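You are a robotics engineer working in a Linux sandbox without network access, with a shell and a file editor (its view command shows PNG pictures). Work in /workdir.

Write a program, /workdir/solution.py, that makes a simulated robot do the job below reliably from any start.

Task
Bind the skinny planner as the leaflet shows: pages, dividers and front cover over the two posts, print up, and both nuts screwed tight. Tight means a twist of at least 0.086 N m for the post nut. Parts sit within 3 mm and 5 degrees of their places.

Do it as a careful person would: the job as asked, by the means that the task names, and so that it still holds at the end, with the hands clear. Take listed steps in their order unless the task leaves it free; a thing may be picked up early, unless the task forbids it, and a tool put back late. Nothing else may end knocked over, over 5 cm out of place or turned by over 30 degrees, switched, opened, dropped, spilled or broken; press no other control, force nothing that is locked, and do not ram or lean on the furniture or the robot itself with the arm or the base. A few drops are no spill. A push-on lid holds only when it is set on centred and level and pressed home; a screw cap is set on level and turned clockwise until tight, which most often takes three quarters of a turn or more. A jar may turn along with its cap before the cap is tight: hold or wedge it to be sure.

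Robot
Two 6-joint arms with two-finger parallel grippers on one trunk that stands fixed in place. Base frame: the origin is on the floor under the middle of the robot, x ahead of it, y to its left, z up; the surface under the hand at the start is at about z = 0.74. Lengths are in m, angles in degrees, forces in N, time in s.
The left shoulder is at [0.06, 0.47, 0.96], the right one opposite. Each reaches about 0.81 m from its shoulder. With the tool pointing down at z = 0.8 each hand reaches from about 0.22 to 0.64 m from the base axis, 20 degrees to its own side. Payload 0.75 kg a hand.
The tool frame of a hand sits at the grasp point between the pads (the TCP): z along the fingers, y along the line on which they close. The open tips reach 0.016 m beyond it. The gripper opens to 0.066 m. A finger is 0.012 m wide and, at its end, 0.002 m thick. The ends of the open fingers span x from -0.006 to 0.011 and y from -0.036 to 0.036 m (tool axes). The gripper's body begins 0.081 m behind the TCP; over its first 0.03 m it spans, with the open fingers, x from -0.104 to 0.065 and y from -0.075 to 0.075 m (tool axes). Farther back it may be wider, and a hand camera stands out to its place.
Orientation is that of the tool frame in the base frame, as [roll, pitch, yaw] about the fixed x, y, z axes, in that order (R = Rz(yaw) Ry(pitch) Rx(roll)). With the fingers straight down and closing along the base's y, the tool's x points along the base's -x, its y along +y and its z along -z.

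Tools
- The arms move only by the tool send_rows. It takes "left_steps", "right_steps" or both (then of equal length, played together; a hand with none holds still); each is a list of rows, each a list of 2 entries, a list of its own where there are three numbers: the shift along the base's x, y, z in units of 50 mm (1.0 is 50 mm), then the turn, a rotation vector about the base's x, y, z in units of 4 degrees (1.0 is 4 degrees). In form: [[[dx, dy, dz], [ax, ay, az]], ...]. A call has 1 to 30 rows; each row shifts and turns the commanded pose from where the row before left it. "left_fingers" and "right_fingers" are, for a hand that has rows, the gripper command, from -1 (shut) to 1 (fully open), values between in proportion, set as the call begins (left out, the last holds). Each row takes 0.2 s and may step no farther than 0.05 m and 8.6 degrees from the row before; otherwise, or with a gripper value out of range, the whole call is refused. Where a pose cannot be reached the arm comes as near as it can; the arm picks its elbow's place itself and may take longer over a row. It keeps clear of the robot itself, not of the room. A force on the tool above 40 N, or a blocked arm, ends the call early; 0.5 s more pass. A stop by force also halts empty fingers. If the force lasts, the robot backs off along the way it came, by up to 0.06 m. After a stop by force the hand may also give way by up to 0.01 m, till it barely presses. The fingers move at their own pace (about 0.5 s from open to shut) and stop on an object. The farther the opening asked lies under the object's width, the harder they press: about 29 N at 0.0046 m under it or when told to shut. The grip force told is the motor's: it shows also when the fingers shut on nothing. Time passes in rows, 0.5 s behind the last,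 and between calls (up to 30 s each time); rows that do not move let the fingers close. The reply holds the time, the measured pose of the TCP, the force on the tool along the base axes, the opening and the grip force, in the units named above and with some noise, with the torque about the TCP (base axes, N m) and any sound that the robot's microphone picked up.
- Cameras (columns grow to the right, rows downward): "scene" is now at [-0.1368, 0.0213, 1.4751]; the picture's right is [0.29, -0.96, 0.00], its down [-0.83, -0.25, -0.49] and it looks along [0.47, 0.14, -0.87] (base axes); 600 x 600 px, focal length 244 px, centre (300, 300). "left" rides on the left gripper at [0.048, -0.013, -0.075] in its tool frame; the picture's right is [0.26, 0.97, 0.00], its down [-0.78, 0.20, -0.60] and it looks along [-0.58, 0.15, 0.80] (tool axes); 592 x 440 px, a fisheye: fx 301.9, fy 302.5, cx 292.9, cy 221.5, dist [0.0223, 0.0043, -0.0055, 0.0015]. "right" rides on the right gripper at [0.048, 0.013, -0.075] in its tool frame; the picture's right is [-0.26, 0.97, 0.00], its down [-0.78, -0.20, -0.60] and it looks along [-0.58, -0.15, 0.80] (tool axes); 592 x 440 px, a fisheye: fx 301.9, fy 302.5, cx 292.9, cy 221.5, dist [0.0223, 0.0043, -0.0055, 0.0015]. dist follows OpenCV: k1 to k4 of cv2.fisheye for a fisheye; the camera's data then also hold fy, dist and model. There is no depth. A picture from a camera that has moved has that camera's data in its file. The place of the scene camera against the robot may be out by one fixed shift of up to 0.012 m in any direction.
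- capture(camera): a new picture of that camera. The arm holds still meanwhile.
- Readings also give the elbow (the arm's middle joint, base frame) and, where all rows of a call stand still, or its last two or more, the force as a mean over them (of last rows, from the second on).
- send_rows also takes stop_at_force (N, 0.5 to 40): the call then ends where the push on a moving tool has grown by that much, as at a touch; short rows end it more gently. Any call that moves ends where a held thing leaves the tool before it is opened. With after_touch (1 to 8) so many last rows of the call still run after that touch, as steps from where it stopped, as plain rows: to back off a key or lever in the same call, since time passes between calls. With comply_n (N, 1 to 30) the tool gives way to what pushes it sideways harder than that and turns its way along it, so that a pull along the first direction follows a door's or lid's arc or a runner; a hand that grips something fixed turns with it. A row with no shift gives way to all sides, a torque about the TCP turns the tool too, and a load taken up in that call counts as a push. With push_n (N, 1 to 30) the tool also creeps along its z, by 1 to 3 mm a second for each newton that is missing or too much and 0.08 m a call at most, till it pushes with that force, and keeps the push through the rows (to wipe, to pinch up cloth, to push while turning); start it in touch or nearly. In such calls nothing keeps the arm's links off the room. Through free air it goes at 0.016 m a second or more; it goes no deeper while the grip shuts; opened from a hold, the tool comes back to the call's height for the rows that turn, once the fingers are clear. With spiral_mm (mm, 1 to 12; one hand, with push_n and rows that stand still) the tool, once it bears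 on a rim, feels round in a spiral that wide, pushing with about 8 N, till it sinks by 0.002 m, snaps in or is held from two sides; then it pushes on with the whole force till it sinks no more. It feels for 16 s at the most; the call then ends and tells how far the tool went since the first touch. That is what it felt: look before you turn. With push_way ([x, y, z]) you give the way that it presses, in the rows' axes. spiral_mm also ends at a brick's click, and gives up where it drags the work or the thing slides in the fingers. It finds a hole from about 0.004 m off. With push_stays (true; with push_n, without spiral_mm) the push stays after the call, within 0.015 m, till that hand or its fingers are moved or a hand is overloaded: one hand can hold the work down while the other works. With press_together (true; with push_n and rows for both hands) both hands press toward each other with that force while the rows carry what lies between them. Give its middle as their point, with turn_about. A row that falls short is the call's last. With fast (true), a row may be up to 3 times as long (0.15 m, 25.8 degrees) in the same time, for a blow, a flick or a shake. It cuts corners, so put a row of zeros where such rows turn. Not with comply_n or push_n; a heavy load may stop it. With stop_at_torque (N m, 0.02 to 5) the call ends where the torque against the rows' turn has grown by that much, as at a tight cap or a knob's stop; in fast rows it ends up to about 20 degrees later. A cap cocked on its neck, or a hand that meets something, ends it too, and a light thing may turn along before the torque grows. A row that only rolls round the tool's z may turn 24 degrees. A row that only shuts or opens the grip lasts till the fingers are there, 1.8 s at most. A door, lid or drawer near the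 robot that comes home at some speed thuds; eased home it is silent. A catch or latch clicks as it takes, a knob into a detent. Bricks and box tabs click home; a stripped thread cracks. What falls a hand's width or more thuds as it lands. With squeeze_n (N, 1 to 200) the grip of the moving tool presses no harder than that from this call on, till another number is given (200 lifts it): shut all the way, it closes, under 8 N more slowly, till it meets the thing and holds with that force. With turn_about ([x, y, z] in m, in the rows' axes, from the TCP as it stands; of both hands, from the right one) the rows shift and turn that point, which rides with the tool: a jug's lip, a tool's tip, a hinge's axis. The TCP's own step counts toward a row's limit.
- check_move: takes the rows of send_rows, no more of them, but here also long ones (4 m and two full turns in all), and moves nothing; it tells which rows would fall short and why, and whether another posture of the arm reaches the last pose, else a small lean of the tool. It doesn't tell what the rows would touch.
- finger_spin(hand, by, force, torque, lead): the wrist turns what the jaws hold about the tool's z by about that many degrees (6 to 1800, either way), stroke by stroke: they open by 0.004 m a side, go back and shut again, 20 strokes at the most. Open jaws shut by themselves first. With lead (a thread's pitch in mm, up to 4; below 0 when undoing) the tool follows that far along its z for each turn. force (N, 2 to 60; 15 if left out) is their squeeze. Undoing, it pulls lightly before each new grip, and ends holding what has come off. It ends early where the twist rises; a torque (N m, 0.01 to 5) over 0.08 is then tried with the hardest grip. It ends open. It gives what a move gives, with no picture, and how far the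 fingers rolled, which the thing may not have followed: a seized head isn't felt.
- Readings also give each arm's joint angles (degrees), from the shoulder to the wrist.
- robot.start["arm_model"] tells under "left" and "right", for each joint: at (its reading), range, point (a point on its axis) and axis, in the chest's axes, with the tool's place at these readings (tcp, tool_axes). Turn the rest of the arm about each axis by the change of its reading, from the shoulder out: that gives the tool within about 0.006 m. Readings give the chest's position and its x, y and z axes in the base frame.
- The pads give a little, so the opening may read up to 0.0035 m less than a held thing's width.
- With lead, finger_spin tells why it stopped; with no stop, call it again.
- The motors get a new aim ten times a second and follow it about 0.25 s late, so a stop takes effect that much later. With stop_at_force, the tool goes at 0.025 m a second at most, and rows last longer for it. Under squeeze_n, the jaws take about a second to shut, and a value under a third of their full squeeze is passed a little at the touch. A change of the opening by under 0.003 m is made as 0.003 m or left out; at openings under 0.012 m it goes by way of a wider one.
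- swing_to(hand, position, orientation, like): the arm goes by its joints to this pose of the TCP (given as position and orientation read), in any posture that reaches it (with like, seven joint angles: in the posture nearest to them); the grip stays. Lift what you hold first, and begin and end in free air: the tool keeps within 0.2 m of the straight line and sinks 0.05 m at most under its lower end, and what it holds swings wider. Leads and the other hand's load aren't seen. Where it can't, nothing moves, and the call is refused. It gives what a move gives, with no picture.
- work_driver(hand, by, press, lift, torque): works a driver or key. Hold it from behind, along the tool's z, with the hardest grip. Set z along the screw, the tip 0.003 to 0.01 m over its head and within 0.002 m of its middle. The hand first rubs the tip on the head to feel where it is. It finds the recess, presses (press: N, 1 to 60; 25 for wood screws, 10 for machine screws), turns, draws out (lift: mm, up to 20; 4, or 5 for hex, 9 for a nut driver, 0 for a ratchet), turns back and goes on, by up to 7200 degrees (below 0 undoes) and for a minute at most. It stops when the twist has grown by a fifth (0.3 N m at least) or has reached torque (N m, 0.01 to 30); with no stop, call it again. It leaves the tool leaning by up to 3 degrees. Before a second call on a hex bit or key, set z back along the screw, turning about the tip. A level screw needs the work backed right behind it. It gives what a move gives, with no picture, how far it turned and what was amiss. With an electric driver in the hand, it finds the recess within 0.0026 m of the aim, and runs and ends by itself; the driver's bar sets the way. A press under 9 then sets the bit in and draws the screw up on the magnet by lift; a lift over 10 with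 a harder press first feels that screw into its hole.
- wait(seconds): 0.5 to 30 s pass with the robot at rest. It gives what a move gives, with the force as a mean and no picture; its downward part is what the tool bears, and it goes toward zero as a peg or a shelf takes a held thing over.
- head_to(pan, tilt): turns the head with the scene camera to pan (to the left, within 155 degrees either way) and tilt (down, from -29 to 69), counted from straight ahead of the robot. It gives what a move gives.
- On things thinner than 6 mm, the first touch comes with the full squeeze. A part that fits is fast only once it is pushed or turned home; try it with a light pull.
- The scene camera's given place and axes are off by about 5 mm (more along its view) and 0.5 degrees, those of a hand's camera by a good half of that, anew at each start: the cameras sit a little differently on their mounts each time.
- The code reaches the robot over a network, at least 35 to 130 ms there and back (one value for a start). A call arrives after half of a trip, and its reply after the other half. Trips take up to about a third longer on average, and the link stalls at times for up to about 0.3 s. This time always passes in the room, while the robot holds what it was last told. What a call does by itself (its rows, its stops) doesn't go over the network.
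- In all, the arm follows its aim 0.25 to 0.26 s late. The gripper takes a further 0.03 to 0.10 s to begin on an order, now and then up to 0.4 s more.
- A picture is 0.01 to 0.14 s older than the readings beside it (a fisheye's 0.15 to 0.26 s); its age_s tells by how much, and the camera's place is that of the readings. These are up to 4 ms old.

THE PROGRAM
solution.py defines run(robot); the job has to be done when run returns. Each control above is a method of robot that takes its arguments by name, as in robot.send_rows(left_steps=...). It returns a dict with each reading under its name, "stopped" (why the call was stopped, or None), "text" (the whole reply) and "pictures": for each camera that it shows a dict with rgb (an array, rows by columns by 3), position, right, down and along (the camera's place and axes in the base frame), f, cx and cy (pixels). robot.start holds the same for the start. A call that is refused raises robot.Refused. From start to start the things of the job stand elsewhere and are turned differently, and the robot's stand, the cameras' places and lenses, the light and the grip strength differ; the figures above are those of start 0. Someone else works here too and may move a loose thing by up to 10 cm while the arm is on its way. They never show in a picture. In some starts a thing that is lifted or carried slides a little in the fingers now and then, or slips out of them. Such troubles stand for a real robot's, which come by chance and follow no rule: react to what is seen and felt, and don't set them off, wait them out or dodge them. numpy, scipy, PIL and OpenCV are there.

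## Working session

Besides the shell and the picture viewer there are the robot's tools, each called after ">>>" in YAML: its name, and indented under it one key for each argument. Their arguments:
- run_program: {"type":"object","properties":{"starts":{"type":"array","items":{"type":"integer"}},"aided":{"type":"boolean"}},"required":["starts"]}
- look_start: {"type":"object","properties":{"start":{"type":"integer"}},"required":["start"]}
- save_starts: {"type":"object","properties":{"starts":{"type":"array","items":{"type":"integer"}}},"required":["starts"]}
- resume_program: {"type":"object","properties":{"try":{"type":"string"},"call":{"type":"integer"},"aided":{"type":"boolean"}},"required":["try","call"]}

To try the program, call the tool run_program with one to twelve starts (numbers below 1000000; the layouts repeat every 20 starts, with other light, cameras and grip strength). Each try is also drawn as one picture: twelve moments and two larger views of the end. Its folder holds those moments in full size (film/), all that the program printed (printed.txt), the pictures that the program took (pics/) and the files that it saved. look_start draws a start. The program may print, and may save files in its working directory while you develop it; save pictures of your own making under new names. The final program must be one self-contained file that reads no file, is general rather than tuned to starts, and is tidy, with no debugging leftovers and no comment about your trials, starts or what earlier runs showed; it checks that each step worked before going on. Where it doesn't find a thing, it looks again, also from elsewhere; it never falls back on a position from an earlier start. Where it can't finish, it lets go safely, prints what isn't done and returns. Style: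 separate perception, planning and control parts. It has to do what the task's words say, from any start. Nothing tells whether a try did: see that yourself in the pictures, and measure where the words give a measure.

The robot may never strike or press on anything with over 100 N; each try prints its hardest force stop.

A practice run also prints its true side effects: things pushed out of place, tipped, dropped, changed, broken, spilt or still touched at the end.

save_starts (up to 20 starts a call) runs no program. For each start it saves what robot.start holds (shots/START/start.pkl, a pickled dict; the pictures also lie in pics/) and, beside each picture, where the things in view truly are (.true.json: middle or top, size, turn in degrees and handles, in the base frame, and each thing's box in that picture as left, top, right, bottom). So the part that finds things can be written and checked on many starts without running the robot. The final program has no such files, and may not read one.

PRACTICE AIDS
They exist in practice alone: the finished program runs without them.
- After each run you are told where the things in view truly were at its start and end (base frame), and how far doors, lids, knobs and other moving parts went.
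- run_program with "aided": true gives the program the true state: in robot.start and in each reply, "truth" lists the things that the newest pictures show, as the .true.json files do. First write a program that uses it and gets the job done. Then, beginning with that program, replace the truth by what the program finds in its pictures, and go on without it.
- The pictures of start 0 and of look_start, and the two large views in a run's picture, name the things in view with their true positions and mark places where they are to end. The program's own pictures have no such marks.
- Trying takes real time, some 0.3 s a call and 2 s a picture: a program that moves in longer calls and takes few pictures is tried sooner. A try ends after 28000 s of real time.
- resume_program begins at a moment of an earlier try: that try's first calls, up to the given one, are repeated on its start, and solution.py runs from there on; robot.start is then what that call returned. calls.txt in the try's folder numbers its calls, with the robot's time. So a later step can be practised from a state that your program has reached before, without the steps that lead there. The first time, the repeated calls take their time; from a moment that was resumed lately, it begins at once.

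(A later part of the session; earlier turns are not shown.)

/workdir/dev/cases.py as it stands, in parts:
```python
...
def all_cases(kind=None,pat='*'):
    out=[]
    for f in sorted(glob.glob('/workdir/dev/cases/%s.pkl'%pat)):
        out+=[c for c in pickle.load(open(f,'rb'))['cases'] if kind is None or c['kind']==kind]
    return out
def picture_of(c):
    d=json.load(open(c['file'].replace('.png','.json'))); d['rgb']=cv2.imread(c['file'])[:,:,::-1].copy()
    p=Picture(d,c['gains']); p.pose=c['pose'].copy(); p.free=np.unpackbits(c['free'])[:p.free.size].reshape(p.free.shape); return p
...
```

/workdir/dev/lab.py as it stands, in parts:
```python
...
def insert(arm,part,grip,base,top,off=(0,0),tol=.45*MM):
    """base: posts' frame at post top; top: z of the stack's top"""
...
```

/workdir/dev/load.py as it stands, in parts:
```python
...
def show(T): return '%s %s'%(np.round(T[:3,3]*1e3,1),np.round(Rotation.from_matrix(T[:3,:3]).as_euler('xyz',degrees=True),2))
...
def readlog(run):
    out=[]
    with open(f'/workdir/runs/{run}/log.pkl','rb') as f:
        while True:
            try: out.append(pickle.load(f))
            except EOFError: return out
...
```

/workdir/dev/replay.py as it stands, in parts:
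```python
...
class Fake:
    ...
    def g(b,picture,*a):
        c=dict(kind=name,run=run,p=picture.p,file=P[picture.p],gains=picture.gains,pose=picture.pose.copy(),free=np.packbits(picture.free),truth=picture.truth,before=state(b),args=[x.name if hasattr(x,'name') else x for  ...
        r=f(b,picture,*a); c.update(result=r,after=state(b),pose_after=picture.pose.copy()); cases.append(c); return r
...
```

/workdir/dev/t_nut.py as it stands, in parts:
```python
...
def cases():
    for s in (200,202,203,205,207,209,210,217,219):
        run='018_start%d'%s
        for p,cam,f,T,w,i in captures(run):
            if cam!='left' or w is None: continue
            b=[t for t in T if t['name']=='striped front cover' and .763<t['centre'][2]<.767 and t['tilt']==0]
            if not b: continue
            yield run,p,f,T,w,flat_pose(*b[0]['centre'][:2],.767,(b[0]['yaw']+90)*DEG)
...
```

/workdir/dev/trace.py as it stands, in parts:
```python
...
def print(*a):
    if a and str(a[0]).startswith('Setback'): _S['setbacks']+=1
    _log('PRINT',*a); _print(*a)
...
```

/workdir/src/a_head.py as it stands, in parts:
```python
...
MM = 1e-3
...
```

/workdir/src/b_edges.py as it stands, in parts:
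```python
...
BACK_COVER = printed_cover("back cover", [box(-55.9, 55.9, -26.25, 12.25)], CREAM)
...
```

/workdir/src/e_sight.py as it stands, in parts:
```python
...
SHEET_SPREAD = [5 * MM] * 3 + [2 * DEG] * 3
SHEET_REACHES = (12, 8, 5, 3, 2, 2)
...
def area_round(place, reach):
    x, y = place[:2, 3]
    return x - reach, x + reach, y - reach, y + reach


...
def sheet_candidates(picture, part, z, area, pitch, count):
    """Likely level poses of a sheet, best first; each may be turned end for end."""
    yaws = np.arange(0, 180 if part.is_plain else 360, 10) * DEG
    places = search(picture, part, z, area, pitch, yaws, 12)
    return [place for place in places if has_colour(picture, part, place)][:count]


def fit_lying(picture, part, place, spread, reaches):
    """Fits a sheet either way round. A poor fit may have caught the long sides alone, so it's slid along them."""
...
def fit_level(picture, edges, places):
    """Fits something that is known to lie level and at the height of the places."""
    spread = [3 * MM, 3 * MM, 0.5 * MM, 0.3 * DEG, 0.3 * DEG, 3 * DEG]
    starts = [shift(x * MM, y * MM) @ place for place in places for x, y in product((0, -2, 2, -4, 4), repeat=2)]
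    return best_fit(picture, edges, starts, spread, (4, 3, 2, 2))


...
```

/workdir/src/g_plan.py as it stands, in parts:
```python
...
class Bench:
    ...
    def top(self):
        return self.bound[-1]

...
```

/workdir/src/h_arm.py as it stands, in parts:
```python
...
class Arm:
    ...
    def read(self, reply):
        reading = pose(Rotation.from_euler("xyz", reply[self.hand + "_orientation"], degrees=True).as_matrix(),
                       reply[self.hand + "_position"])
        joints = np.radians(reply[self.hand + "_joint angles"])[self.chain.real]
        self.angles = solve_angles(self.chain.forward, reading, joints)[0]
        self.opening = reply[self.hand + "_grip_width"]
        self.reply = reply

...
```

```bash
cd /workdir && cat dev/load.py; cat dev/mont.py; cat > /tmp/a.py <<'E'
import sys; sys.path.insert(0,'dev')
from load import *
L=readlog('019_start8') if 'readlog' in globals() else None
print(len(L))
for i,(n,k,r) in enumerate(L):
    if isinstance(r,dict) and 227<r.get('time',0)<251:
        rows=k.get('left_steps')
        print(i,n,r.get('time'),r.get('left_position'),r.get('left_orientation'),r.get('left_wrist_force'),r.get('left_grip_width'),{a:b for a,b in k.items() if a!='left_steps'}, None if rows is None else len(rows), r.get('stopped'))
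        if rows and len(rows)<=11: print('     ',np.round(np.cumsum(np.array(rows)[:,0]*50,0),1).tolist())
E
python /tmp/a.py
```

```text
import json,glob,pickle,sys,os
for _f in sorted(glob.glob('/workdir/src/*.py')): exec(compile(open(_f).read(),_f,'exec'))
from scipy.optimize import least_squares
np.set_printoptions(precision=2,suppress=True,linewidth=200)
def load(p):
    d=json.load(open(p.replace('.png','.json'))); d['rgb']=cv2.imread(p)[:,:,::-1].copy(); return Picture(d)
def toolT(r,h): return pose(Rotation.from_euler('xyz',r[h+'_orientation'],degrees=True).as_matrix(),r[h+'_position'])
def show(T): return '%s %s'%(np.round(T[:3,3]*1e3,1),np.round(Rotation.from_matrix(T[:3,:3]).as_euler('xyz',degrees=True),2))
def overlay(pic,T,M,im=None,k=2,col=(255,0,0)):
    if im is None: im=cv2.resize(pic.image.clip(0,255).astype(np.uint8),None,fx=k,fy=k,interpolation=cv2.INTER_CUBIC)
    for u in pic.project(carry(T,edge_points(M,T))): cv2.circle(im,tuple(np.round((u+.5)*k-.5).astype(int)),0,col,2)
    return im
def tile(ims,cols,out='/workdir/m.png'):
    h=max(i.shape[0] for i in ims); w=max(i.shape[1] for i in ims)
    W=np.zeros((h*((len(ims)+cols-1)//cols),w*cols,3),np.uint8)
    for k,i in enumerate(ims): W[(k//cols)*h:(k//cols)*h+i.shape[0],(k%cols)*w:(k%cols)*w+i.shape[1]]=i.clip(0,255)
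    cv2.imwrite(out,W[:,:,::-1])
def rect(pic,T,xr,yr,res,z=0):
    X,Y=np.meshgrid(np.arange(xr[0],xr[1],res),np.arange(yr[1],yr[0],-res))
    return pic.sample(pic.project(carry(T,np.stack([X,Y,np.full_like(X,z)],-1)))).clip(0,255).astype(np.uint8)
def readlog(run):
    out=[]
    with open(f'/workdir/runs/{run}/log.pkl','rb') as f:
        while True:
            try: out.append(pickle.load(f))
            except EOFError: return out
NAMES={'back cover':'back cover','note pages':'note page block','teal divider':'teal tab divider','week pages':'week page block','orange divider':'orange tab divider','month pages':'month page block','front cover':'striped front cover'}
def truth(s,cam='scene'): return json.load(open(f'/workdir/shots/{s}/pics/000_{cam}.true.json'))['things']
def start(s): return pickle.load(open(f'/workdir/shots/{s}/start.pkl','rb'))
def true_place(T,part):
    t=[t for t in T if t['name']==NAMES[part.name]]
    return flat_pose(*t[0]['centre'][:2],t[0]['foot_top_z'][0]+part.thickness,(t[0]['yaw']+90)*DEG) if t else None
def all_truth(s):
    T=[]
    for c in ('scene','left','right'):
        for t in truth(s,c):
            if not any(u['name']==t['name'] and np.hypot(*np.subtract(u['centre'],t['centre'])[:2])<.02 for u in T): T.append(t)
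    return T
def told_mount(cam):
    s=1 if cam=='left' else -1
    return pose(nearest_rotation(np.array([[.26*s,.97,0],[-.78,.2*s,-.6],[-.58,.15*s,.8]]).T),[.048,-.013*s,-.075])
def captures(run):
    """(p index, camera, file, truth, opening, call)"""
    sys.path.insert(0,'/workdir/dev'); import mont
    L=readlog(run); P=mont.pics(run); p=0; w={'left':.066,'right':.066}; out=[]
    for i,(n,k,r) in enumerate(L):
        if isinstance(r,dict):
            for h in w: w[h]=r.get(h+'_grip_width',w[h])
        if n=='capture':
            p+=1; out.append((p,k['camera'],P[p],r.get('truth',[]),w.get(k['camera']),i))
    return out
def load_hand(f,cam,w):
    pic=load(f)
    if cam!='scene': hide_fingers(pic,told_mount(cam),w)
    g=white_balance(load(os.path.dirname(f)+f"/000_{cam}.png")); pic.image*=g.astype(np.float32); pic.ceiling=255*g
    return pic
"""mont.py RUN cols scale p p p  (p = capture count column of trace.txt)"""
import sys,glob,os
from PIL import Image, ImageDraw
def pics(run):
    d=run if os.path.isdir(run) else '/workdir/runs/'+run
    fs=sorted(glob.glob(d+'/pics/*.png'),key=lambda f:int(os.path.basename(f).split('_')[0]))
    return [None]+[f for f in fs if not os.path.basename(f).startswith('000_')]
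def mont(files,out='m.png',cols=3,scale=1.0,crop=None,labels=None):
    ims=[Image.open(f).convert('RGB') for f in files]
    if crop: ims=[i.crop(crop) for i in ims]
    w,h=max(i.width for i in ims),max(i.height for i in ims); w=int(w*scale);h=int(h*scale)
    W=Image.new('RGB',(cols*w,((len(ims)+cols-1)//cols)*h))
    for k,(i,f) in enumerate(zip(ims,labels or files)):
        i=i.resize((int(i.width*scale),int(i.height*scale)),Image.LANCZOS); ImageDraw.Draw(i).text((3,3),f.split('/')[-1],fill=(255,255,0))
        W.paste(i,((k%cols)*w,(k//cols)*h))
    W.save(out)
if __name__=='__main__':
    if os.path.exists('/workdir/m.png'): os.remove('/workdir/m.png')
    P=pics(sys.argv[1]); cols=int(sys.argv[2]); sc=float(sys.argv[3])
    mont([P[int(n)] for n in sys.argv[4:]],'/workdir/m.png',cols,sc,labels=['p'+n for n in sys.argv[4:]])
179
143 send_rows 227.6 [0.405, 0.3318, 0.8278] [178.9, -1.8, -69.4] [9.2, -4.0, -3.4] 0.0656 {} 20 None
145 send_rows 229.4 [0.4047, 0.3317, 0.8278] [178.9, -1.8, -69.1] [7.3, -3.8, -3.5] 0.0345 {'left_fingers': 0.04848484848484835} 3 None
      [[0.0, 0.0, 0.0], [0.0, 0.0, 0.0], [0.0, 0.0, 0.0]]
146 send_rows 231.5 [0.426, 0.302, 0.8013] [178.2, -0.1, -69.2] [0.4, 0.3, 2.0] 0.0345 {} 7 None
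      [[4.1, -10.0, -8.6], [8.7, -15.7, -11.0], [13.1, -21.6, -13.3], [17.5, -27.8, -15.7], [21.8, -34.0, -18.0], [19.7, -32.9, -26.0], [17.0, -31.7, -32.7]]
147 send_rows 234.2 [0.425, 0.302, 0.7916] [177.9, -0.9, -68.5] [-0.8, 1.7, 3.0] 0.0345 {} 10 None
      [[28.2, 8.4, 23.6], [28.2, 8.4, 23.6], [8.0, 2.5, -0.9], [4.3, 0.1, -5.0], [2.4, -1.0, -7.1], [1.4, -1.6, -8.2], [0.6, -2.1, -9.0], [0.6, -2.1, -9.0], [0.6, -2.1, -9.0], [0.6, -2.1, -9.0]]
149 send_rows 237.1 [0.4354, 0.3019, 0.7974] [179.2, -2.0, -68.1] [4.6, 0.6, 14.1] 0.0343 {} 10 None
      [[26.4, 12.0, 27.8], [26.4, 12.0, 27.8], [8.1, 5.3, 3.5], [4.4, 3.0, -0.6], [2.5, 1.9, -2.7], [1.4, 1.3, -3.8], [0.7, 0.8, -4.6], [0.7, 0.8, -4.6], [0.7, 0.8, -4.6], [0.7, 0.8, -4.6]]
150 send_rows 239.7 [0.4364, 0.3075, 0.7972] [179.5, -1.5, -68.7] [6.4, 2.1, 24.0] 0.0341 {} 10 None
      [[20.7, 11.2, 26.0], [20.7, 11.2, 26.0], [2.1, 4.9, 2.0], [-1.6, 2.7, -2.0], [-3.6, 1.5, -4.1], [-4.7, 1.0, -5.2], [-5.4, 0.5, -6.0], [-5.4, 0.5, -6.0], [-5.4, 0.5, -6.0], [-5.4, 0.5, -6.0]]
151 send_rows 242.3 [0.4337, 0.3081, 0.7972] [179.4, -1.4, -68.4] [1.7, 6.7, 29.6] 0.0341 {} 10 None
      [[22.4, 8.4, 27.8], [22.4, 8.4, 27.8], [3.6, 2.4, 4.0], [-0.2, 0.3, 0.1], [-2.2, -0.8, -2.0], [-3.3, -1.4, -3.1], [-4.1, -1.8, -3.9], [-4.1, -1.8, -3.9], [-4.1, -1.8, -3.9], [-4.1, -1.8, -3.9]]
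152 send_rows 244.9 [0.4341, 0.3066, 0.797] [179.2, -1.7, -68.6] [6.7, 5.6, 35.1] 0.0343 {} 10 None
      [[21.7, 8.7, 21.8], [21.7, 8.7, 21.8], [4.7, 2.1, 3.9], [0.8, 0.0, 0.0], [-1.2, -1.0, -2.0], [-2.3, -1.6, -3.1], [-3.1, -2.0, -3.9], [-3.1, -2.0, -3.9], [-3.1, -2.0, -3.9], [-3.1, -2.0, -3.9]]
153 send_rows 246.9 [0.4346, 0.3051, 0.7978] [179.2, -1.4, -68.5] [2.1, -1.6, 3.1] 0.0348 {} 10 stopped in row 7 (left hand): the force on the tool passed its limit at 45 N (the readings are from after the stop); the commanded pose is now the measured one
      [[23.1, 8.4, 25.5], [23.1, 8.4, 25.5], [4.6, 2.6, 4.0], [0.7, 0.6, 0.1], [-1.4, -0.4, -1.9], [-2.5, -1.0, -3.0], [-3.2, -1.3, -3.8], [-3.2, -1.3, -3.8], [-3.2, -1.3, -3.8], [-3.2, -1.3, -3.8]]
154 send_rows 248.3 [0.4349, 0.3055, 0.7979] [179.4, -1.3, -68.5] [-1.3, 1.7, 0.4] 0.0546 {'left_fingers': 0.6606060606060606} 3 None
      [[0.0, 0.0, 0.0], [0.0, 0.0, 0.0], [0.0, 0.0, 0.0]]
155 send_rows 249.3 [0.4331, 0.3057, 0.8163] [179.0, -1.2, -68.8] [-0.9, 1.1, -4.8] 0.0548 {} 2 None
      [[4.3, -2.1, 17.8], [4.0, -2.1, 27.6]]
156 send_rows 250.7 [0.4334, 0.3056, 0.817] [179.0, -1.2, -68.8] [-0.2, 1.1, -6.3] 0.0658 {'left_fingers': 1.0} 3 None
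      [[0.0, 0.0, 0.0], [0.0, 0.0, 0.0], [0.0, 0.0, 0.0]]
```

```bash
cd /workdir && python dev/mont.py 019_start8 2 1.0 49 51
```

```text
(no output)
```

View /workdir/m.png

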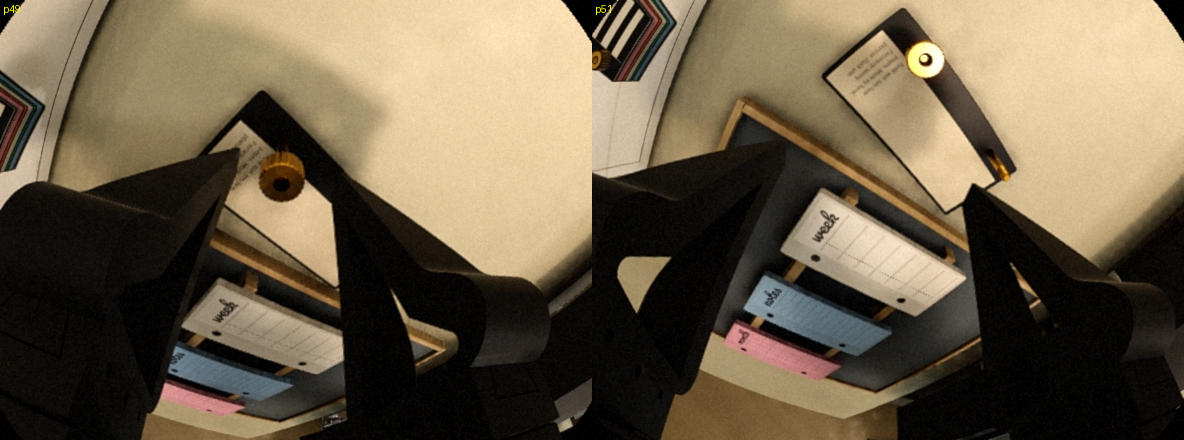

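```bash
cd /workdir && cat src/c_fit.py src/d_find.py; sed -n 1,181p src/b_edges.py
```

```text
# ======================================================================================
# Perception
# ======================================================================================

class Picture:
    """An image with its lens and the camera's pose."""

    def __init__(self, data, gains=1.0):
        self.image = cv2.GaussianBlur(np.float32(np.asarray(data["rgb"]) * gains), (0, 0), 0.5)
        self.ceiling = 255 * gains
        self.focal = np.array([data["f"], data.get("fy", data["f"])])
        self.centre = np.array([data["cx"], data["cy"]])
        self.fisheye = np.array(data["dist"]) if data.get("model") == "fisheye" else None
        axes = np.array([data["right"], data["down"], data["along"]]).T
        self.pose = pose(nearest_rotation(axes), data["position"])
        self.free = np.ones(self.image.shape[:2], np.uint8)

    def project(self, points):
        """The pixels of points that are given in the camera's own frame."""
        if self.fisheye is None:
            return points[..., :2] / np.maximum(points[..., 2:], 1e-6) * self.focal + self.centre
        radius = np.maximum(np.hypot(points[..., 0], points[..., 1]), 1e-12)
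        angle = np.arctan2(radius, points[..., 2])
        bent = angle * np.polyval(np.r_[self.fisheye[::-1], 1], angle ** 2)
        return points[..., :2] * (bent / radius)[..., None] * self.focal + self.centre

    def sample(self, pixels, method=cv2.INTER_CUBIC):
        pixels = np.clip(pixels, -50, 2000).astype(np.float32)
        return cv2.remap(self.image, pixels[..., 0], pixels[..., 1], method)

    def shows(self, pixels):
        """Which of these pixels lie in the picture and aren't hidden by the hand."""
        column, row = np.moveaxis(np.round(np.clip(pixels, -50, 2000)).astype(int), -1, 0)
        rows, columns = self.free.shape
        inside = (column > 2) & (row > 2) & (column < columns - 3) & (row < rows - 3)
        return inside & (self.free[row.clip(0, rows - 1), column.clip(0, columns - 1)] > 0)

    def pixels_of(self, points):
        return self.project(carry(inverse(self.pose), points))

    def hide(self, polygon):
        polygons = [np.round(polygon).astype(np.int32)]
        cv2.fillPoly(self.free, polygons, 0)
        cv2.polylines(self.free, polygons, True, 0, 7)


@dataclass
class Fit:
    """Where a set of edges lies, and which share of them the picture bears out."""
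    place: np.ndarray
    in_camera: np.ndarray
    support: float
    information: np.ndarray


def edge_points(edges, in_camera):
    """The edges' points as the camera sees them: a wall that faces it ends at its foot."""
    points = edges[:, POINT].copy()
    eye = inverse(in_camera)[:3, 3]
    points[:, 2] -= edges[:, WALL] * (((eye - points) * edges[:, OUTWARD]).sum(1) > 0)
    return points


def seek_edges(picture, points, edges, in_camera, reach):
    """Looks across each edge, within `reach` pixels, for the nearest clear step in colour."""
    def direction(vectors):
        return unit(picture.project(carry(in_camera, points + 0.1 * MM * vectors)) - pixels)

    pixels = picture.project(carry(in_camera, points))
    along = direction(edges[:, ALONG])
    across = along[:, ::-1] * [1, -1]
    across *= np.sign((direction(edges[:, OUTWARD]) * across).sum(1))[:, None]
    offsets = np.arange(-reach - 1.5, reach + 1.51, 0.25)
    line = pixels[:, None] + across[:, None] * offsets[None, :, None]
    profile = sum(picture.sample(line + side * along[:, None]) for side in (-0.8, 0, 0.8)) / 3
    fall = profile[:, :-8] - profile[:, 8:]
    offsets = offsets[4:-4]
    polarity = np.sign(fall.sum(2))
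    strength = np.linalg.norm(fall, axis=2) * (polarity * edges[:, POLARITY, None] >= 0)
    rows = np.arange(len(edges))
    best = (strength * np.exp(-0.5 * (offsets / (0.8 * reach)) ** 2)).argmax(1)
    for _ in range(4):
        best = best.clip(2, len(offsets) - 3)
        best += np.stack([strength[rows, best + k] for k in (-1, 0, 1)]).argmax(0) - 1
    best = best.clip(2, len(offsets) - 3)
    before, peak, after = (strength[rows, best + k] for k in (-2, 0, 2))
    fraction = np.clip(0.5 * (before - after) / np.minimum(before - 2 * peak + after, -1e-6), -1, 1)
    found = pixels + across * (offsets[best] + 0.5 * fraction)[:, None]
    visible = picture.shows(pixels)
    clear = visible & (peak > 10) & (peak >= before) & (peak >= after)
    return found, across, polarity[rows, best], clear, visible


def fit_edges(picture, edges, place, spread, reaches):
    """Moves `place` (by about `spread` at most) till the edges lie on those in the picture.

    A seventh unknown is how far bright areas bloom into dark ones.
    """
    guess = inverse(picture.pose) @ place
    prior = np.diag(np.r_[spread, 0.3] ** -2.0)
    state = np.zeros(7)
    for reach in reaches:
        in_camera = guess @ nudge(state)
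        points = edge_points(edges, in_camera)
        found, across, polarity, clear, visible = seek_edges(picture, points, edges, in_camera, reach)
        if clear.sum() < 8:
            return Fit(place, guess, 0.0, np.zeros((6, 6)))

        def misses(x):
            pixels = picture.project(carry(guess @ nudge(x), points[clear]))
            return ((pixels - found[clear]) * across[clear]).sum(1) + x[6] * polarity[clear]

        miss, slope = jacobian(misses, state, [1e-5] * 3 + [1e-4] * 3 + [1e-3])
        step = np.zeros(7)
        for scale in reach / np.array([1, 2, 3, 5, 6]):
            weight = 0.25 / scale ** 2 / (1 + ((miss + slope @ step) / scale) ** 2) ** 2
            normal = (slope.T * weight) @ slope
            step = -np.linalg.solve(normal + prior, (slope.T * weight) @ miss + prior @ state)
        state = state + step
    support = (np.abs(miss + slope @ step) < 0.7).sum() / max(visible.sum(), len(edges) / 2)
    return Fit(place @ nudge(state), guess @ nudge(state), support, normal[:6, :6])


def best_fit(picture, edges, places, spread, reaches):
    fits = [fit_edges(picture, edges, place, spread, reaches) for place in places]
    return max(fits, key=lambda fit: fit.support)


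def hide_fingers(picture, mount, opening):
    """Marks the two wedges of a hand camera's picture that its fingers fill."""
    for side in (1, -1):
        wedge = picture.project(carry(inverse(mount), finger_corners(opening, side) * MM))
        wedge[0] += 900 * unit(wedge[0] - wedge[1])
        wedge[-1] += 900 * unit(wedge[-1] - wedge[-2])
        picture.hide(wedge)


def hide_part(picture, part, place):
    """Marks what a part in the hand covers."""
    corners = part.underside(place)
    corners = np.vstack([corners, corners + part.thickness * place[:3, 2]])
    shares = np.linspace(0, 1, 8)[:, None, None]
    points = (corners + shares * (np.roll(corners, 1, 0) - corners)).reshape(-1, 3)
    picture.hide(cv2.convexHull(picture.pixels_of(points).astype(np.float32))[:, 0])


def fit_mount(picture, tool, opening):
    """The camera's pose in the tool frame, from where the fingers' ends appear; or None."""
    offsets = [np.zeros(3), *(2.2 * MM * np.vstack([np.eye(3), -np.eye(3)]))]
    fit = best_fit(picture, finger_edges(opening), [tool @ shift(*offset) for offset in offsets],
                   [2 * MM] * 3 + [1e-4] * 3, (9, 6, 4, 2))
    return inverse(fit.in_camera) if fit.support > 0.8 else None


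def contrast_features(image):
    """Brightness and two hues as logarithms, so that exposure and colour cast only add to them."""
    red, green, blue = np.moveaxis(np.log(np.maximum(np.asarray(image, np.float32), 0) + 25), -1, 0)
    return np.stack([(red + green + blue) / 3, 2 * (red - green), 2 * (blue - green)], -1)


def appearance(image, part):
    """What a part is searched by. Round a plain sheet, all colours that are far from its own count alike."""
    if not part.is_plain:
        return contrast_features(image)
    way = (contrast_features(image) - contrast_features(part.colour)) * np.float32([0.5, 1, 1])
    far = np.linalg.norm(way, axis=-1, keepdims=True)
    return np.concatenate([way / (0.3 + far), far ** 2 / (0.04 + far ** 2)], -1)


def top_view(picture, z, area, pitch):
    """The picture laid on a level plane; rows run along the base's x, columns along its y."""
    x0, x1, y0, y1 = area
    x, y = np.meshgrid(np.arange(x0, x1, pitch), np.arange(y0, y1, pitch), indexing="ij")
    pixels = picture.pixels_of(np.stack([x, y, np.full_like(x, z)], -1))
    return picture.sample(pixels, cv2.INTER_LINEAR), picture.shows(pixels)


def drawn(part, yaw, pitch, ground, margin=10 * MM):
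    """The part on a plain ground as a top view would show it, and the area that counts."""
    fine = 3
    reach = max(np.linalg.norm(patch, axis=1).max() for patch, _ in part.patches) * MM + margin
    half = int(reach / pitch) + 1
    size = (2 * half + 1) * fine
    image = np.full((size, size, 3), ground, np.float32)
    area = np.zeros((size, size), np.float32)
    for patch, colour in part.patches:
        corners = np.array(patch) * MM @ turn([0, 0, yaw])[:2, :2].T / pitch * fine + (size - 1) / 2
        polygon = [np.round(corners[:, ::-1]).astype(np.int32)]
        cv2.fillPoly(image, polygon, colour)
        cv2.fillPoly(area, polygon, 1)
        cv2.polylines(area, polygon, True, 1, int(2 * margin / pitch * fine))
    image, area = (cv2.resize(a, None, fx=1 / fine, fy=1 / fine, interpolation=cv2.INTER_AREA)
                   for a in (image, area))
    return appearance(cv2.GaussianBlur(image, (0, 0), 0.8), part), area


def peaks(scores, area, pitch, spacing, count):
    """The highest points of a top view's scores, as (row, column, x, y), best first."""
    scores = scores.astype(np.float32)
    for _ in range(count):
        row, column = np.unravel_index(scores.argmax(), scores.shape)
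        yield row, column, area[0] + row * pitch, area[2] + column * pitch
        cv2.circle(scores, (int(column), int(row)), int(spacing / pitch), -9, -1)


def under(values, kernel):
    return cv2.filter2D(values, -1, kernel, borderType=cv2.BORDER_CONSTANT)


def search(picture, part, z, area, pitch, yaws, count):
    """The likeliest level poses of a part at about height z, best first."""
    image, shown = top_view(picture, z, area, pitch)
    shown = shown.astype(np.float32)
    view = appearance(cv2.GaussianBlur(image, (0, 0), 0.6), part) * shown[..., None]
    energy, channels = (view ** 2).sum(2), range(view.shape[2])
    best, best_yaw = np.full(shown.shape, -1.0), np.zeros(shown.shape)
    for yaw in yaws:
        drawings = [drawn(part, yaw, pitch, ground) for ground in (TRAY_COLOUR, TABLE_COLOUR)]
        weight = drawings[0][1]
        seen = under(shown, weight) + 1e-3
        means = np.stack([under(view[..., k], weight) / seen for k in channels], -1)
        spread = np.maximum(under(energy, weight) - seen * (means ** 2).sum(2), 0)
        for drawing, _ in drawings:
            drawing = drawing - np.average(drawing.reshape(weight.size, -1), 0, weight.ravel())
            kernel = drawing * weight[..., None]
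            overlap = sum(under(view[..., k], kernel[..., k]) - means[..., k] * under(shown, kernel[..., k])
                          for k in channels)
            own = (kernel * drawing).sum()
            likeness = overlap / np.sqrt(own * (spread + 0.1 * own))
            best_yaw[likeness > best] = yaw
            best = np.maximum(best, likeness)
    return [flat_pose(x, y, z, best_yaw[row, column])
            for row, column, x, y in peaks(best, area, pitch, part.width / 2, count)]
# ======================================================================================
# The parts and the gripper
# ======================================================================================

# An edge is a row of numbers: a point on it, its direction, the way out of the area that it
# bounds, whether that area is the brighter (1) or the darker side (-1), and the wall under it.
POINT, ALONG, OUTWARD, POLARITY, WALL = slice(0, 3), slice(3, 6), slice(6, 9), 9, 10


def line_edges(start, end, outward, polarity=0, wall=0.0, trim=1.5, pitch=1.5):
    """Edges along a line that is given in millimetres."""
    start, end = np.array(start, float), np.array(end, float)
    length = np.linalg.norm(end - start)
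    along = (end - start) / length
    places = np.linspace(trim, length - trim, max(2, int((length - 2 * trim) / pitch) + 1))
    return np.array([[*(start + along * s) * MM, *along, *outward, polarity, wall] for s in places])


def outline_edges(corners, **options):
    """Edges round a flat polygon whose corners (millimetres) run counter-clockwise."""
    corners = np.c_[corners, np.zeros(len(corners))]
    return np.vstack([line_edges(a, b, np.cross(unit(b - a), [0, 0, 1]), **options)
                      for a, b in zip(corners, np.roll(corners, -1, 0))
                      if np.linalg.norm(b - a) > 4])


def circle_edges(x, y, radius, polarity=0, count=16, wall=0.0):
    """Edges round a flat circle that is given in millimetres."""
    return np.array([[(x + radius * np.cos(a)) * MM, (y + radius * np.sin(a)) * MM, 0,
                      -np.sin(a), np.cos(a), 0, np.cos(a), np.sin(a), 0, polarity, wall]
                     for a in (np.arange(count) + 0.5) * 2 * np.pi / count])


def box(x0, x1, y0, y1):
    return [(x0, y0), (x1, y0), (x1, y1), (x0, y1)]


TABLE_Z, TRAY_FLOOR_Z, TRAY_RIM_Z, RAIL_Z, POST_TOP_Z = 0.740, 0.746, 0.750, 0.758, 0.775
POSTS = np.array([[-36.0, 18.4, 0], [36.0, 18.4, 0]]) * MM
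HOLE_RADIUS = 3.2 * MM
SHEET = box(-58.5, 58.5, -28, 28)

BLACK, CREAM, WHITE = (22, 21, 23), (205, 188, 152), (215, 200, 178)
TRAY_COLOUR, TABLE_COLOUR = (64, 64, 63), (184, 164, 126)


@dataclass(eq=False)
class Part:
    """A part as seen from above: coloured patches to search for and edges to measure by."""
    name: str
    thickness: float
    patches: list
    edges: np.ndarray
    length: float = 117 * MM
    width: float = 56 * MM

    @property
    def colour(self):
        return self.patches[0][1]

    @property
    def is_plain(self):
        return self.colour != BLACK

    @cached_property
    def footprint(self):
        """A grid of points over the sheet and its tab."""
        outlines = [np.float32(patch) for patch, _ in self.patches]
        grid = [(x, y) for x in np.arange(-58.5, 70, 3) for y in np.linspace(-28, 28, 19)]
        inside = [p for p in grid if any(cv2.pointPolygonTest(o, p, False) >= 0 for o in outlines)]
        return np.c_[inside, np.zeros(len(inside))] * MM

    def underside(self, place):
        """The corners of the part's lower face."""
        corners = box(-self.length / 2, self.length / 2, -self.width / 2, self.width / 2)
        return carry(place, np.c_[corners, [-self.thickness] * 4])


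def rim_edges(thickness, polarity=0, pitch=2.0):
    return outline_edges(SHEET, polarity=polarity, wall=thickness, trim=4, pitch=pitch)


def hole_edges(count):
    return np.vstack([circle_edges(x, y, HOLE_RADIUS / MM, -1, count) for x, y, _ in POSTS / MM])


def page_block(name, colour):
    """A plain block. Its ends and its holes count for as much as its long sides."""
    sides, ends = rim_edges(5 * MM, pitch=4), rim_edges(5 * MM, pitch=1.7)
    edges = [sides[sides[:, ALONG][:, 1] == 0], ends[ends[:, ALONG][:, 0] == 0], hole_edges(24)]
    return Part(name, 5 * MM, [(SHEET, colour)], np.vstack(edges))


def divider(name, colour, tab_y):
    tab = [(58.5, tab_y - 12), (69.5, tab_y - 10), (69.5, tab_y + 10), (58.5, tab_y + 12)]
    rim = rim_edges(3 * MM)
    rim = rim[(rim[:, 0] < 58 * MM) | (np.abs(rim[:, 1] - tab_y * MM) > 14 * MM)]
    dots = [circle_edges(-48.73 + 19.9 * (column + row % 2 / 2), 8.75 - 6.31 * row, 1.95, 1, 6)
            for row in range(6) for column in range(5 - row % 2)]
    return Part(name, 3 * MM, [(SHEET, colour), (tab, colour)], np.vstack([rim, hole_edges(16), *dots]))


def printed_cover(name, patches, colour):
    edges = [rim_edges(3 * MM, polarity=-1)] + [outline_edges(p, polarity=1) for p in patches]
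    return Part(name, 3 * MM, [(SHEET, BLACK)] + [(p, colour) for p in patches], np.vstack(edges))


STRIPES = [(-47.07, -38.3), (-30.05, -21.27), (-12.89, -5.58), (22.31, 30.05), (38.3, 47.07)]
BACK_COVER = printed_cover("back cover", [box(-55.9, 55.9, -26.25, 12.25)], CREAM)
LEAFLET_ORDER = [
    page_block("note pages", (145, 168, 186)),
    divider("teal divider", (40, 140, 112), -13),
    page_block("week pages", WHITE),
    divider("orange divider", (215, 112, 34), 13),
    page_block("month pages", (212, 140, 146)),
    printed_cover("front cover", [box(*stripe, -26.25, 12.15) for stripe in STRIPES], WHITE),
]

NUT = Part("nut", 10 * MM, [], circle_edges(0, 0, 7.3, count=60, wall=10 * MM), 14.6 * MM, 14.6 * MM)
NUT_BORE = circle_edges(0, 0, 2.75, polarity=-1)
NUT_FACE = np.vstack([circle_edges(0, 0, 7.2, count=40), circle_edges(0, 0, 2.75, -1, 20)])
NUT_SEAT_Z = 0.777
THREAD_ANGLE, THREAD_LENGTH = 6 * 360 * DEG, 4.2 * MM

# A tray's frame is turned like the sheets in its slots. Its floor, rims and rails are boxes,
# given by their middle, length and width in millimetres and by the height of their top.
TRAY_EDGES = outline_edges(box(-136, 136, -126, 126), polarity=-1, trim=5, pitch=5)
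TRAY_SIDE = 130 * MM
TRAY_SLOTS = [shift(15 * MM, y * MM) for y in (-86, 0, 86)]
TRAY_BOXES = ([(0, 0, 280, 260, TRAY_FLOOR_Z)]
              + [(x, 0, 4, 260, TRAY_RIM_Z) for x in (-138, 138)]
              + [(0, y, 280, 4, TRAY_RIM_Z) for y in (-128, 128)]
              + [(x, 0, 9, 234, RAIL_Z) for x in (-25, 55)])


def post_edges(post, eye):
    """The outline of a post's chamfered top as seen from `eye`, in a frame level with that top."""
    radius, top_radius, chamfer = 2.55, 1.6, 1.8
    away = (post - eye)[:2] / eye[2]
    bearing = np.arctan2(away[1], away[0])
    edges = []
    for angle in bearing + np.linspace(-80, 80, 13) * DEG:
        out = np.array([np.cos(angle), np.sin(angle), 0])
        shoulder_shows = radius - chamfer * (away @ out[:2]) > top_radius
        point = out * radius - [0, 0, chamfer] if shoulder_shows else out * top_radius
        edges.append([*(post + point * MM), -out[1], out[0], 0, *out, 0, 0])
    for angle in bearing + np.array([-90, 90]) * DEG:
        out = np.array([np.cos(angle), np.sin(angle), 0])
        edges += [[*(post + (out * radius - [0, 0, depth]) * MM), 0, 0, 1, *out, 0, 0]
                  for depth in np.linspace(chamfer, 7, 6)]
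    return np.array(edges)


DOWN = pose(np.diag([-1.0, 1.0, -1.0]))
TIP_DEPTH = 16 * MM
FULL_OPENING = 66 * MM
HAND_BODY = np.c_[box(-104, 65, -75, 75), [-81] * 4] * MM
# The outline of a finger's end, in millimetres in the tool frame, from its pad outwards.
FINGER_INNER = [(-15.75, 3.87, -24), (-1.57, 0, 16), (7.6, 0, 16)]
FINGER_OUTER = [(8.2, 2.19, 16), (12.3, 10.54, -4)]


def finger_corners(opening, side):
    return (np.array(FINGER_INNER + FINGER_OUTER) + [0, opening / MM / 2, 0]) * [1, side, 1]


def finger_ends(opening):
    """The corners of both fingers' ends, in the tool frame."""
    return np.vstack([finger_corners(opening, side)[1:4] for side in (1, -1)]) * MM


def finger_edges(opening):
    edges = []
    for side in (1, -1):
        up_inside, far, near, outside, up_outside = finger_corners(opening, side)
        edges += [line_edges(far, near, (0, -side, 0), -1, trim=1, pitch=0.7),
                  line_edges(far, up_inside, (-1, 0, 0), -1, trim=3),
                  line_edges(outside, up_outside, (1, 0, 0), -1, trim=2, pitch=1)]
    return np.vstack(edges)
```

```bash
cd /workdir && cat dev/replay.py | head -60; cat dev/cases.py | head -60
```

```text
"""replay.py RUN : replays a traced run offline and stores the arguments of its perception calls in RUN/cases.pkl"""
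import sys,os,pickle,tempfile,copy
sys.path.insert(0,'/workdir/dev')
import numpy as np,cv2,mont
run=sys.argv[1]; D='/workdir/runs/'+run
L=[]
with open(D+'/log.pkl','rb') as f:
    while True:
        try: L.append(pickle.load(f))
        except EOFError: break
P=mont.pics(run)
class End(BaseException): pass
class Fake:
    class Refused(Exception): pass
    def __init__(s): s.start=L[0][2]; s.i=0; s.p=0; s.truth=[]
    def __getattr__(s,name):
        def call(**k):
            s.i+=1
            if s.i>=len(L): raise End
            n,k0,r=L[s.i]
            if n!=name: print('DIVERGED',s.i,n,name); raise End
            if isinstance(r,str): raise s.Refused(r[8:])
            if n=='capture':
                s.p+=1; r=copy.deepcopy(r); r['pictures'][k['camera']]['rgb']=cv2.imread(P[s.p])[:,:,::-1].copy(); s.truth=r.get('truth',[])
            return r
        return call
os.chdir(tempfile.mkdtemp())
G={'__name__':'sol'}; import types; m=types.ModuleType('sol'); sys.modules['sol']=m; G=m.__dict__
exec(compile(open(D+'/solution.py').read(),'sol','exec'),G)
G['_print']=lambda *a:None
R=Fake(); cases=[]; B=[]
init=G['Picture'].__init__
def pinit(s,data,gains=1.0): init(s,data,gains); s.gains=gains; s.p=R.p; s.truth=R.truth
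G['Picture'].__init__=pinit
def state(b):
    n=b.bench
    return dict(planner=None if n.planner is None else n.planner.copy(),bound=[p.name for p in n.bound],trays=list(n.trays),places={p.name:list(v) for p,v in n.places.items()},
      hand=b.arm.hand if b.arm else None,opening=b.arm.opening if b.arm else None,tool=b.arm.tool if b.arm else None,load=b.load.part.name if b.load else None)
def hook(name):
    f=getattr(G['Binder'],name)
    def g(b,picture,*a):
        c=dict(kind=name,run=run,p=picture.p,file=P[picture.p],gains=picture.gains,pose=picture.pose.copy(),free=np.packbits(picture.free),truth=picture.truth,before=state(b),args=[x.name if hasattr(x,'name') else x for x in a])
        r=f(b,picture,*a); c.update(result=r,after=state(b),pose_after=picture.pose.copy()); cases.append(c); return r
    setattr(G['Binder'],name,g)
for n in ('sight_planner','measure','post_frame','note_if_bound'):
    if hasattr(G['Binder'],n): hook(n)
binit=G['Binder'].__init__
def bi(b,r): binit(b,r); B.append(b)
G['Binder'].__init__=bi
try: G['run'](R)
except End: pass
b=B[0]
models={a.hand:dict(errors=a.model.errors,mount=a.model.mount) for a in b.arms}
pickle.dump(dict(cases=cases,models=models),open('/workdir/dev/cases/%s.pkl'%run,'wb')); print(run,R.i,len(L),len(cases))
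exec(open('/workdir/dev/load.py').read())
cv2.setNumThreads(1)
PARTS={p.name:p for p in [BACK_COVER,*LEAFLET_ORDER,NUT]}
def all_cases(kind=None,pat='*'):
    out=[]
    for f in sorted(glob.glob('/workdir/dev/cases/%s.pkl'%pat)):
        out+=[c for c in pickle.load(open(f,'rb'))['cases'] if kind is None or c['kind']==kind]
    return out
def picture_of(c):
    d=json.load(open(c['file'].replace('.png','.json'))); d['rgb']=cv2.imread(c['file'])[:,:,::-1].copy()
    p=Picture(d,c['gains']); p.pose=c['pose'].copy(); p.free=np.unpackbits(c['free'])[:p.free.size].reshape(p.free.shape); return p
def true_pose(c,name,z=0):
    t=[t for t in c['truth'] if t['name']==NAMES[name]]
    if not t: return None
    T=flat_pose(*t[0]['centre'][:2],z,(t[0]['yaw']+90)*DEG)
    return T@shift(-5.5*MM) if 'divider' in name else T
```

```bash
cd /workdir && python dev/replay.py 019_start8 && ls dev/cases && cat > /tmp/a.py <<'E'
exec(open('/workdir/dev/cases.py').read())
for c in all_cases('sight_planner','019_start8'):
    if c['p'] in (51,):
        pic=picture_of(c); known=c['before']['planner']; top=BACK_COVER
        print(c['p'],show(known))
        f=fit_level(pic,top.edges,[known]); print('level',f.support,show(f.place))
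        f=fit_lying(pic,top,known,SHEET_SPREAD,SHEET_REACHES); print('lying',f.support,show(f.place))
        for p in sheet_candidates(pic,top,known[2,3],area_round(known,.17),2.5*MM,6):
            f=fit_lying(pic,top,p,SHEET_SPREAD,SHEET_REACHES); g=fit_level(pic,top.edges,[p])
            print(show(p),'%.2f'%f.support,show(f.place),'%.2f'%g.support,show(g.place))
E
python /tmp/a.py
```

```text
019_start8 178 179 17
018_start200.pkl
018_start202.pkl
018_start203.pkl
018_start205.pkl
018_start207.pkl
018_start209.pkl
018_start210.pkl
018_start214.pkl
018_start217.pkl
018_start219.pkl
019_start8.pkl
51 [397.  330.2 743. ] [  0.    0.  172.2]
level 0.15454545454545454 [390.9 324.9 743. ] [  0.     0.   172.41]
lying 0.6779141104294478 [389.6 336.  742.8] [ -0.07  -0.19 -12.3 ]
[342.  405.2 743. ] [  0.   0. 180.] 0.78 [335.8 407.9 737.1] [   0.02    0.37 -178.64] 0.65 [341.3 404.1 742.4] [   0.48   -0.04 -178.33]
[379.5 282.7 743. ] [  0.   0. -10.] 0.43 [378.  282.9 743.6] [ -0.    -0.72 -12.31] 0.43 [378.  282.9 743. ] [ -0.    -0.05 -12.34]
[329.5 447.7 743. ] [0. 0. 0.] 0.36 [354.4 449.6 741.7] [-0.98 -0.26  1.28] 0.31 [332.1 447.6 743. ] [-0.06  0.02  1.57]
[359.5 447.7 743. ] [0. 0. 0.] 0.35 [354.7 448.8 742.4] [-0.53 -0.6   0.93] 0.36 [354.7 448.6 742.7] [-0.   -0.19  1.36]
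[342.  290.2 743. ] [  0.   0. -10.] 0.34 [369.4 284.8 743.8] [  0.01  -1.14 -12.33] 0.28 [344.7 290.2 743. ] [  0.    -0.03 -12.38]
[349.5 362.7 743. ] [0. 0. 0.] 0.54 [321.8 362.6 743.7] [ 0.89 -0.48  1.24] 0.53 [349.4 363.9 743.1] [ 0.05 -0.02  1.53]
```

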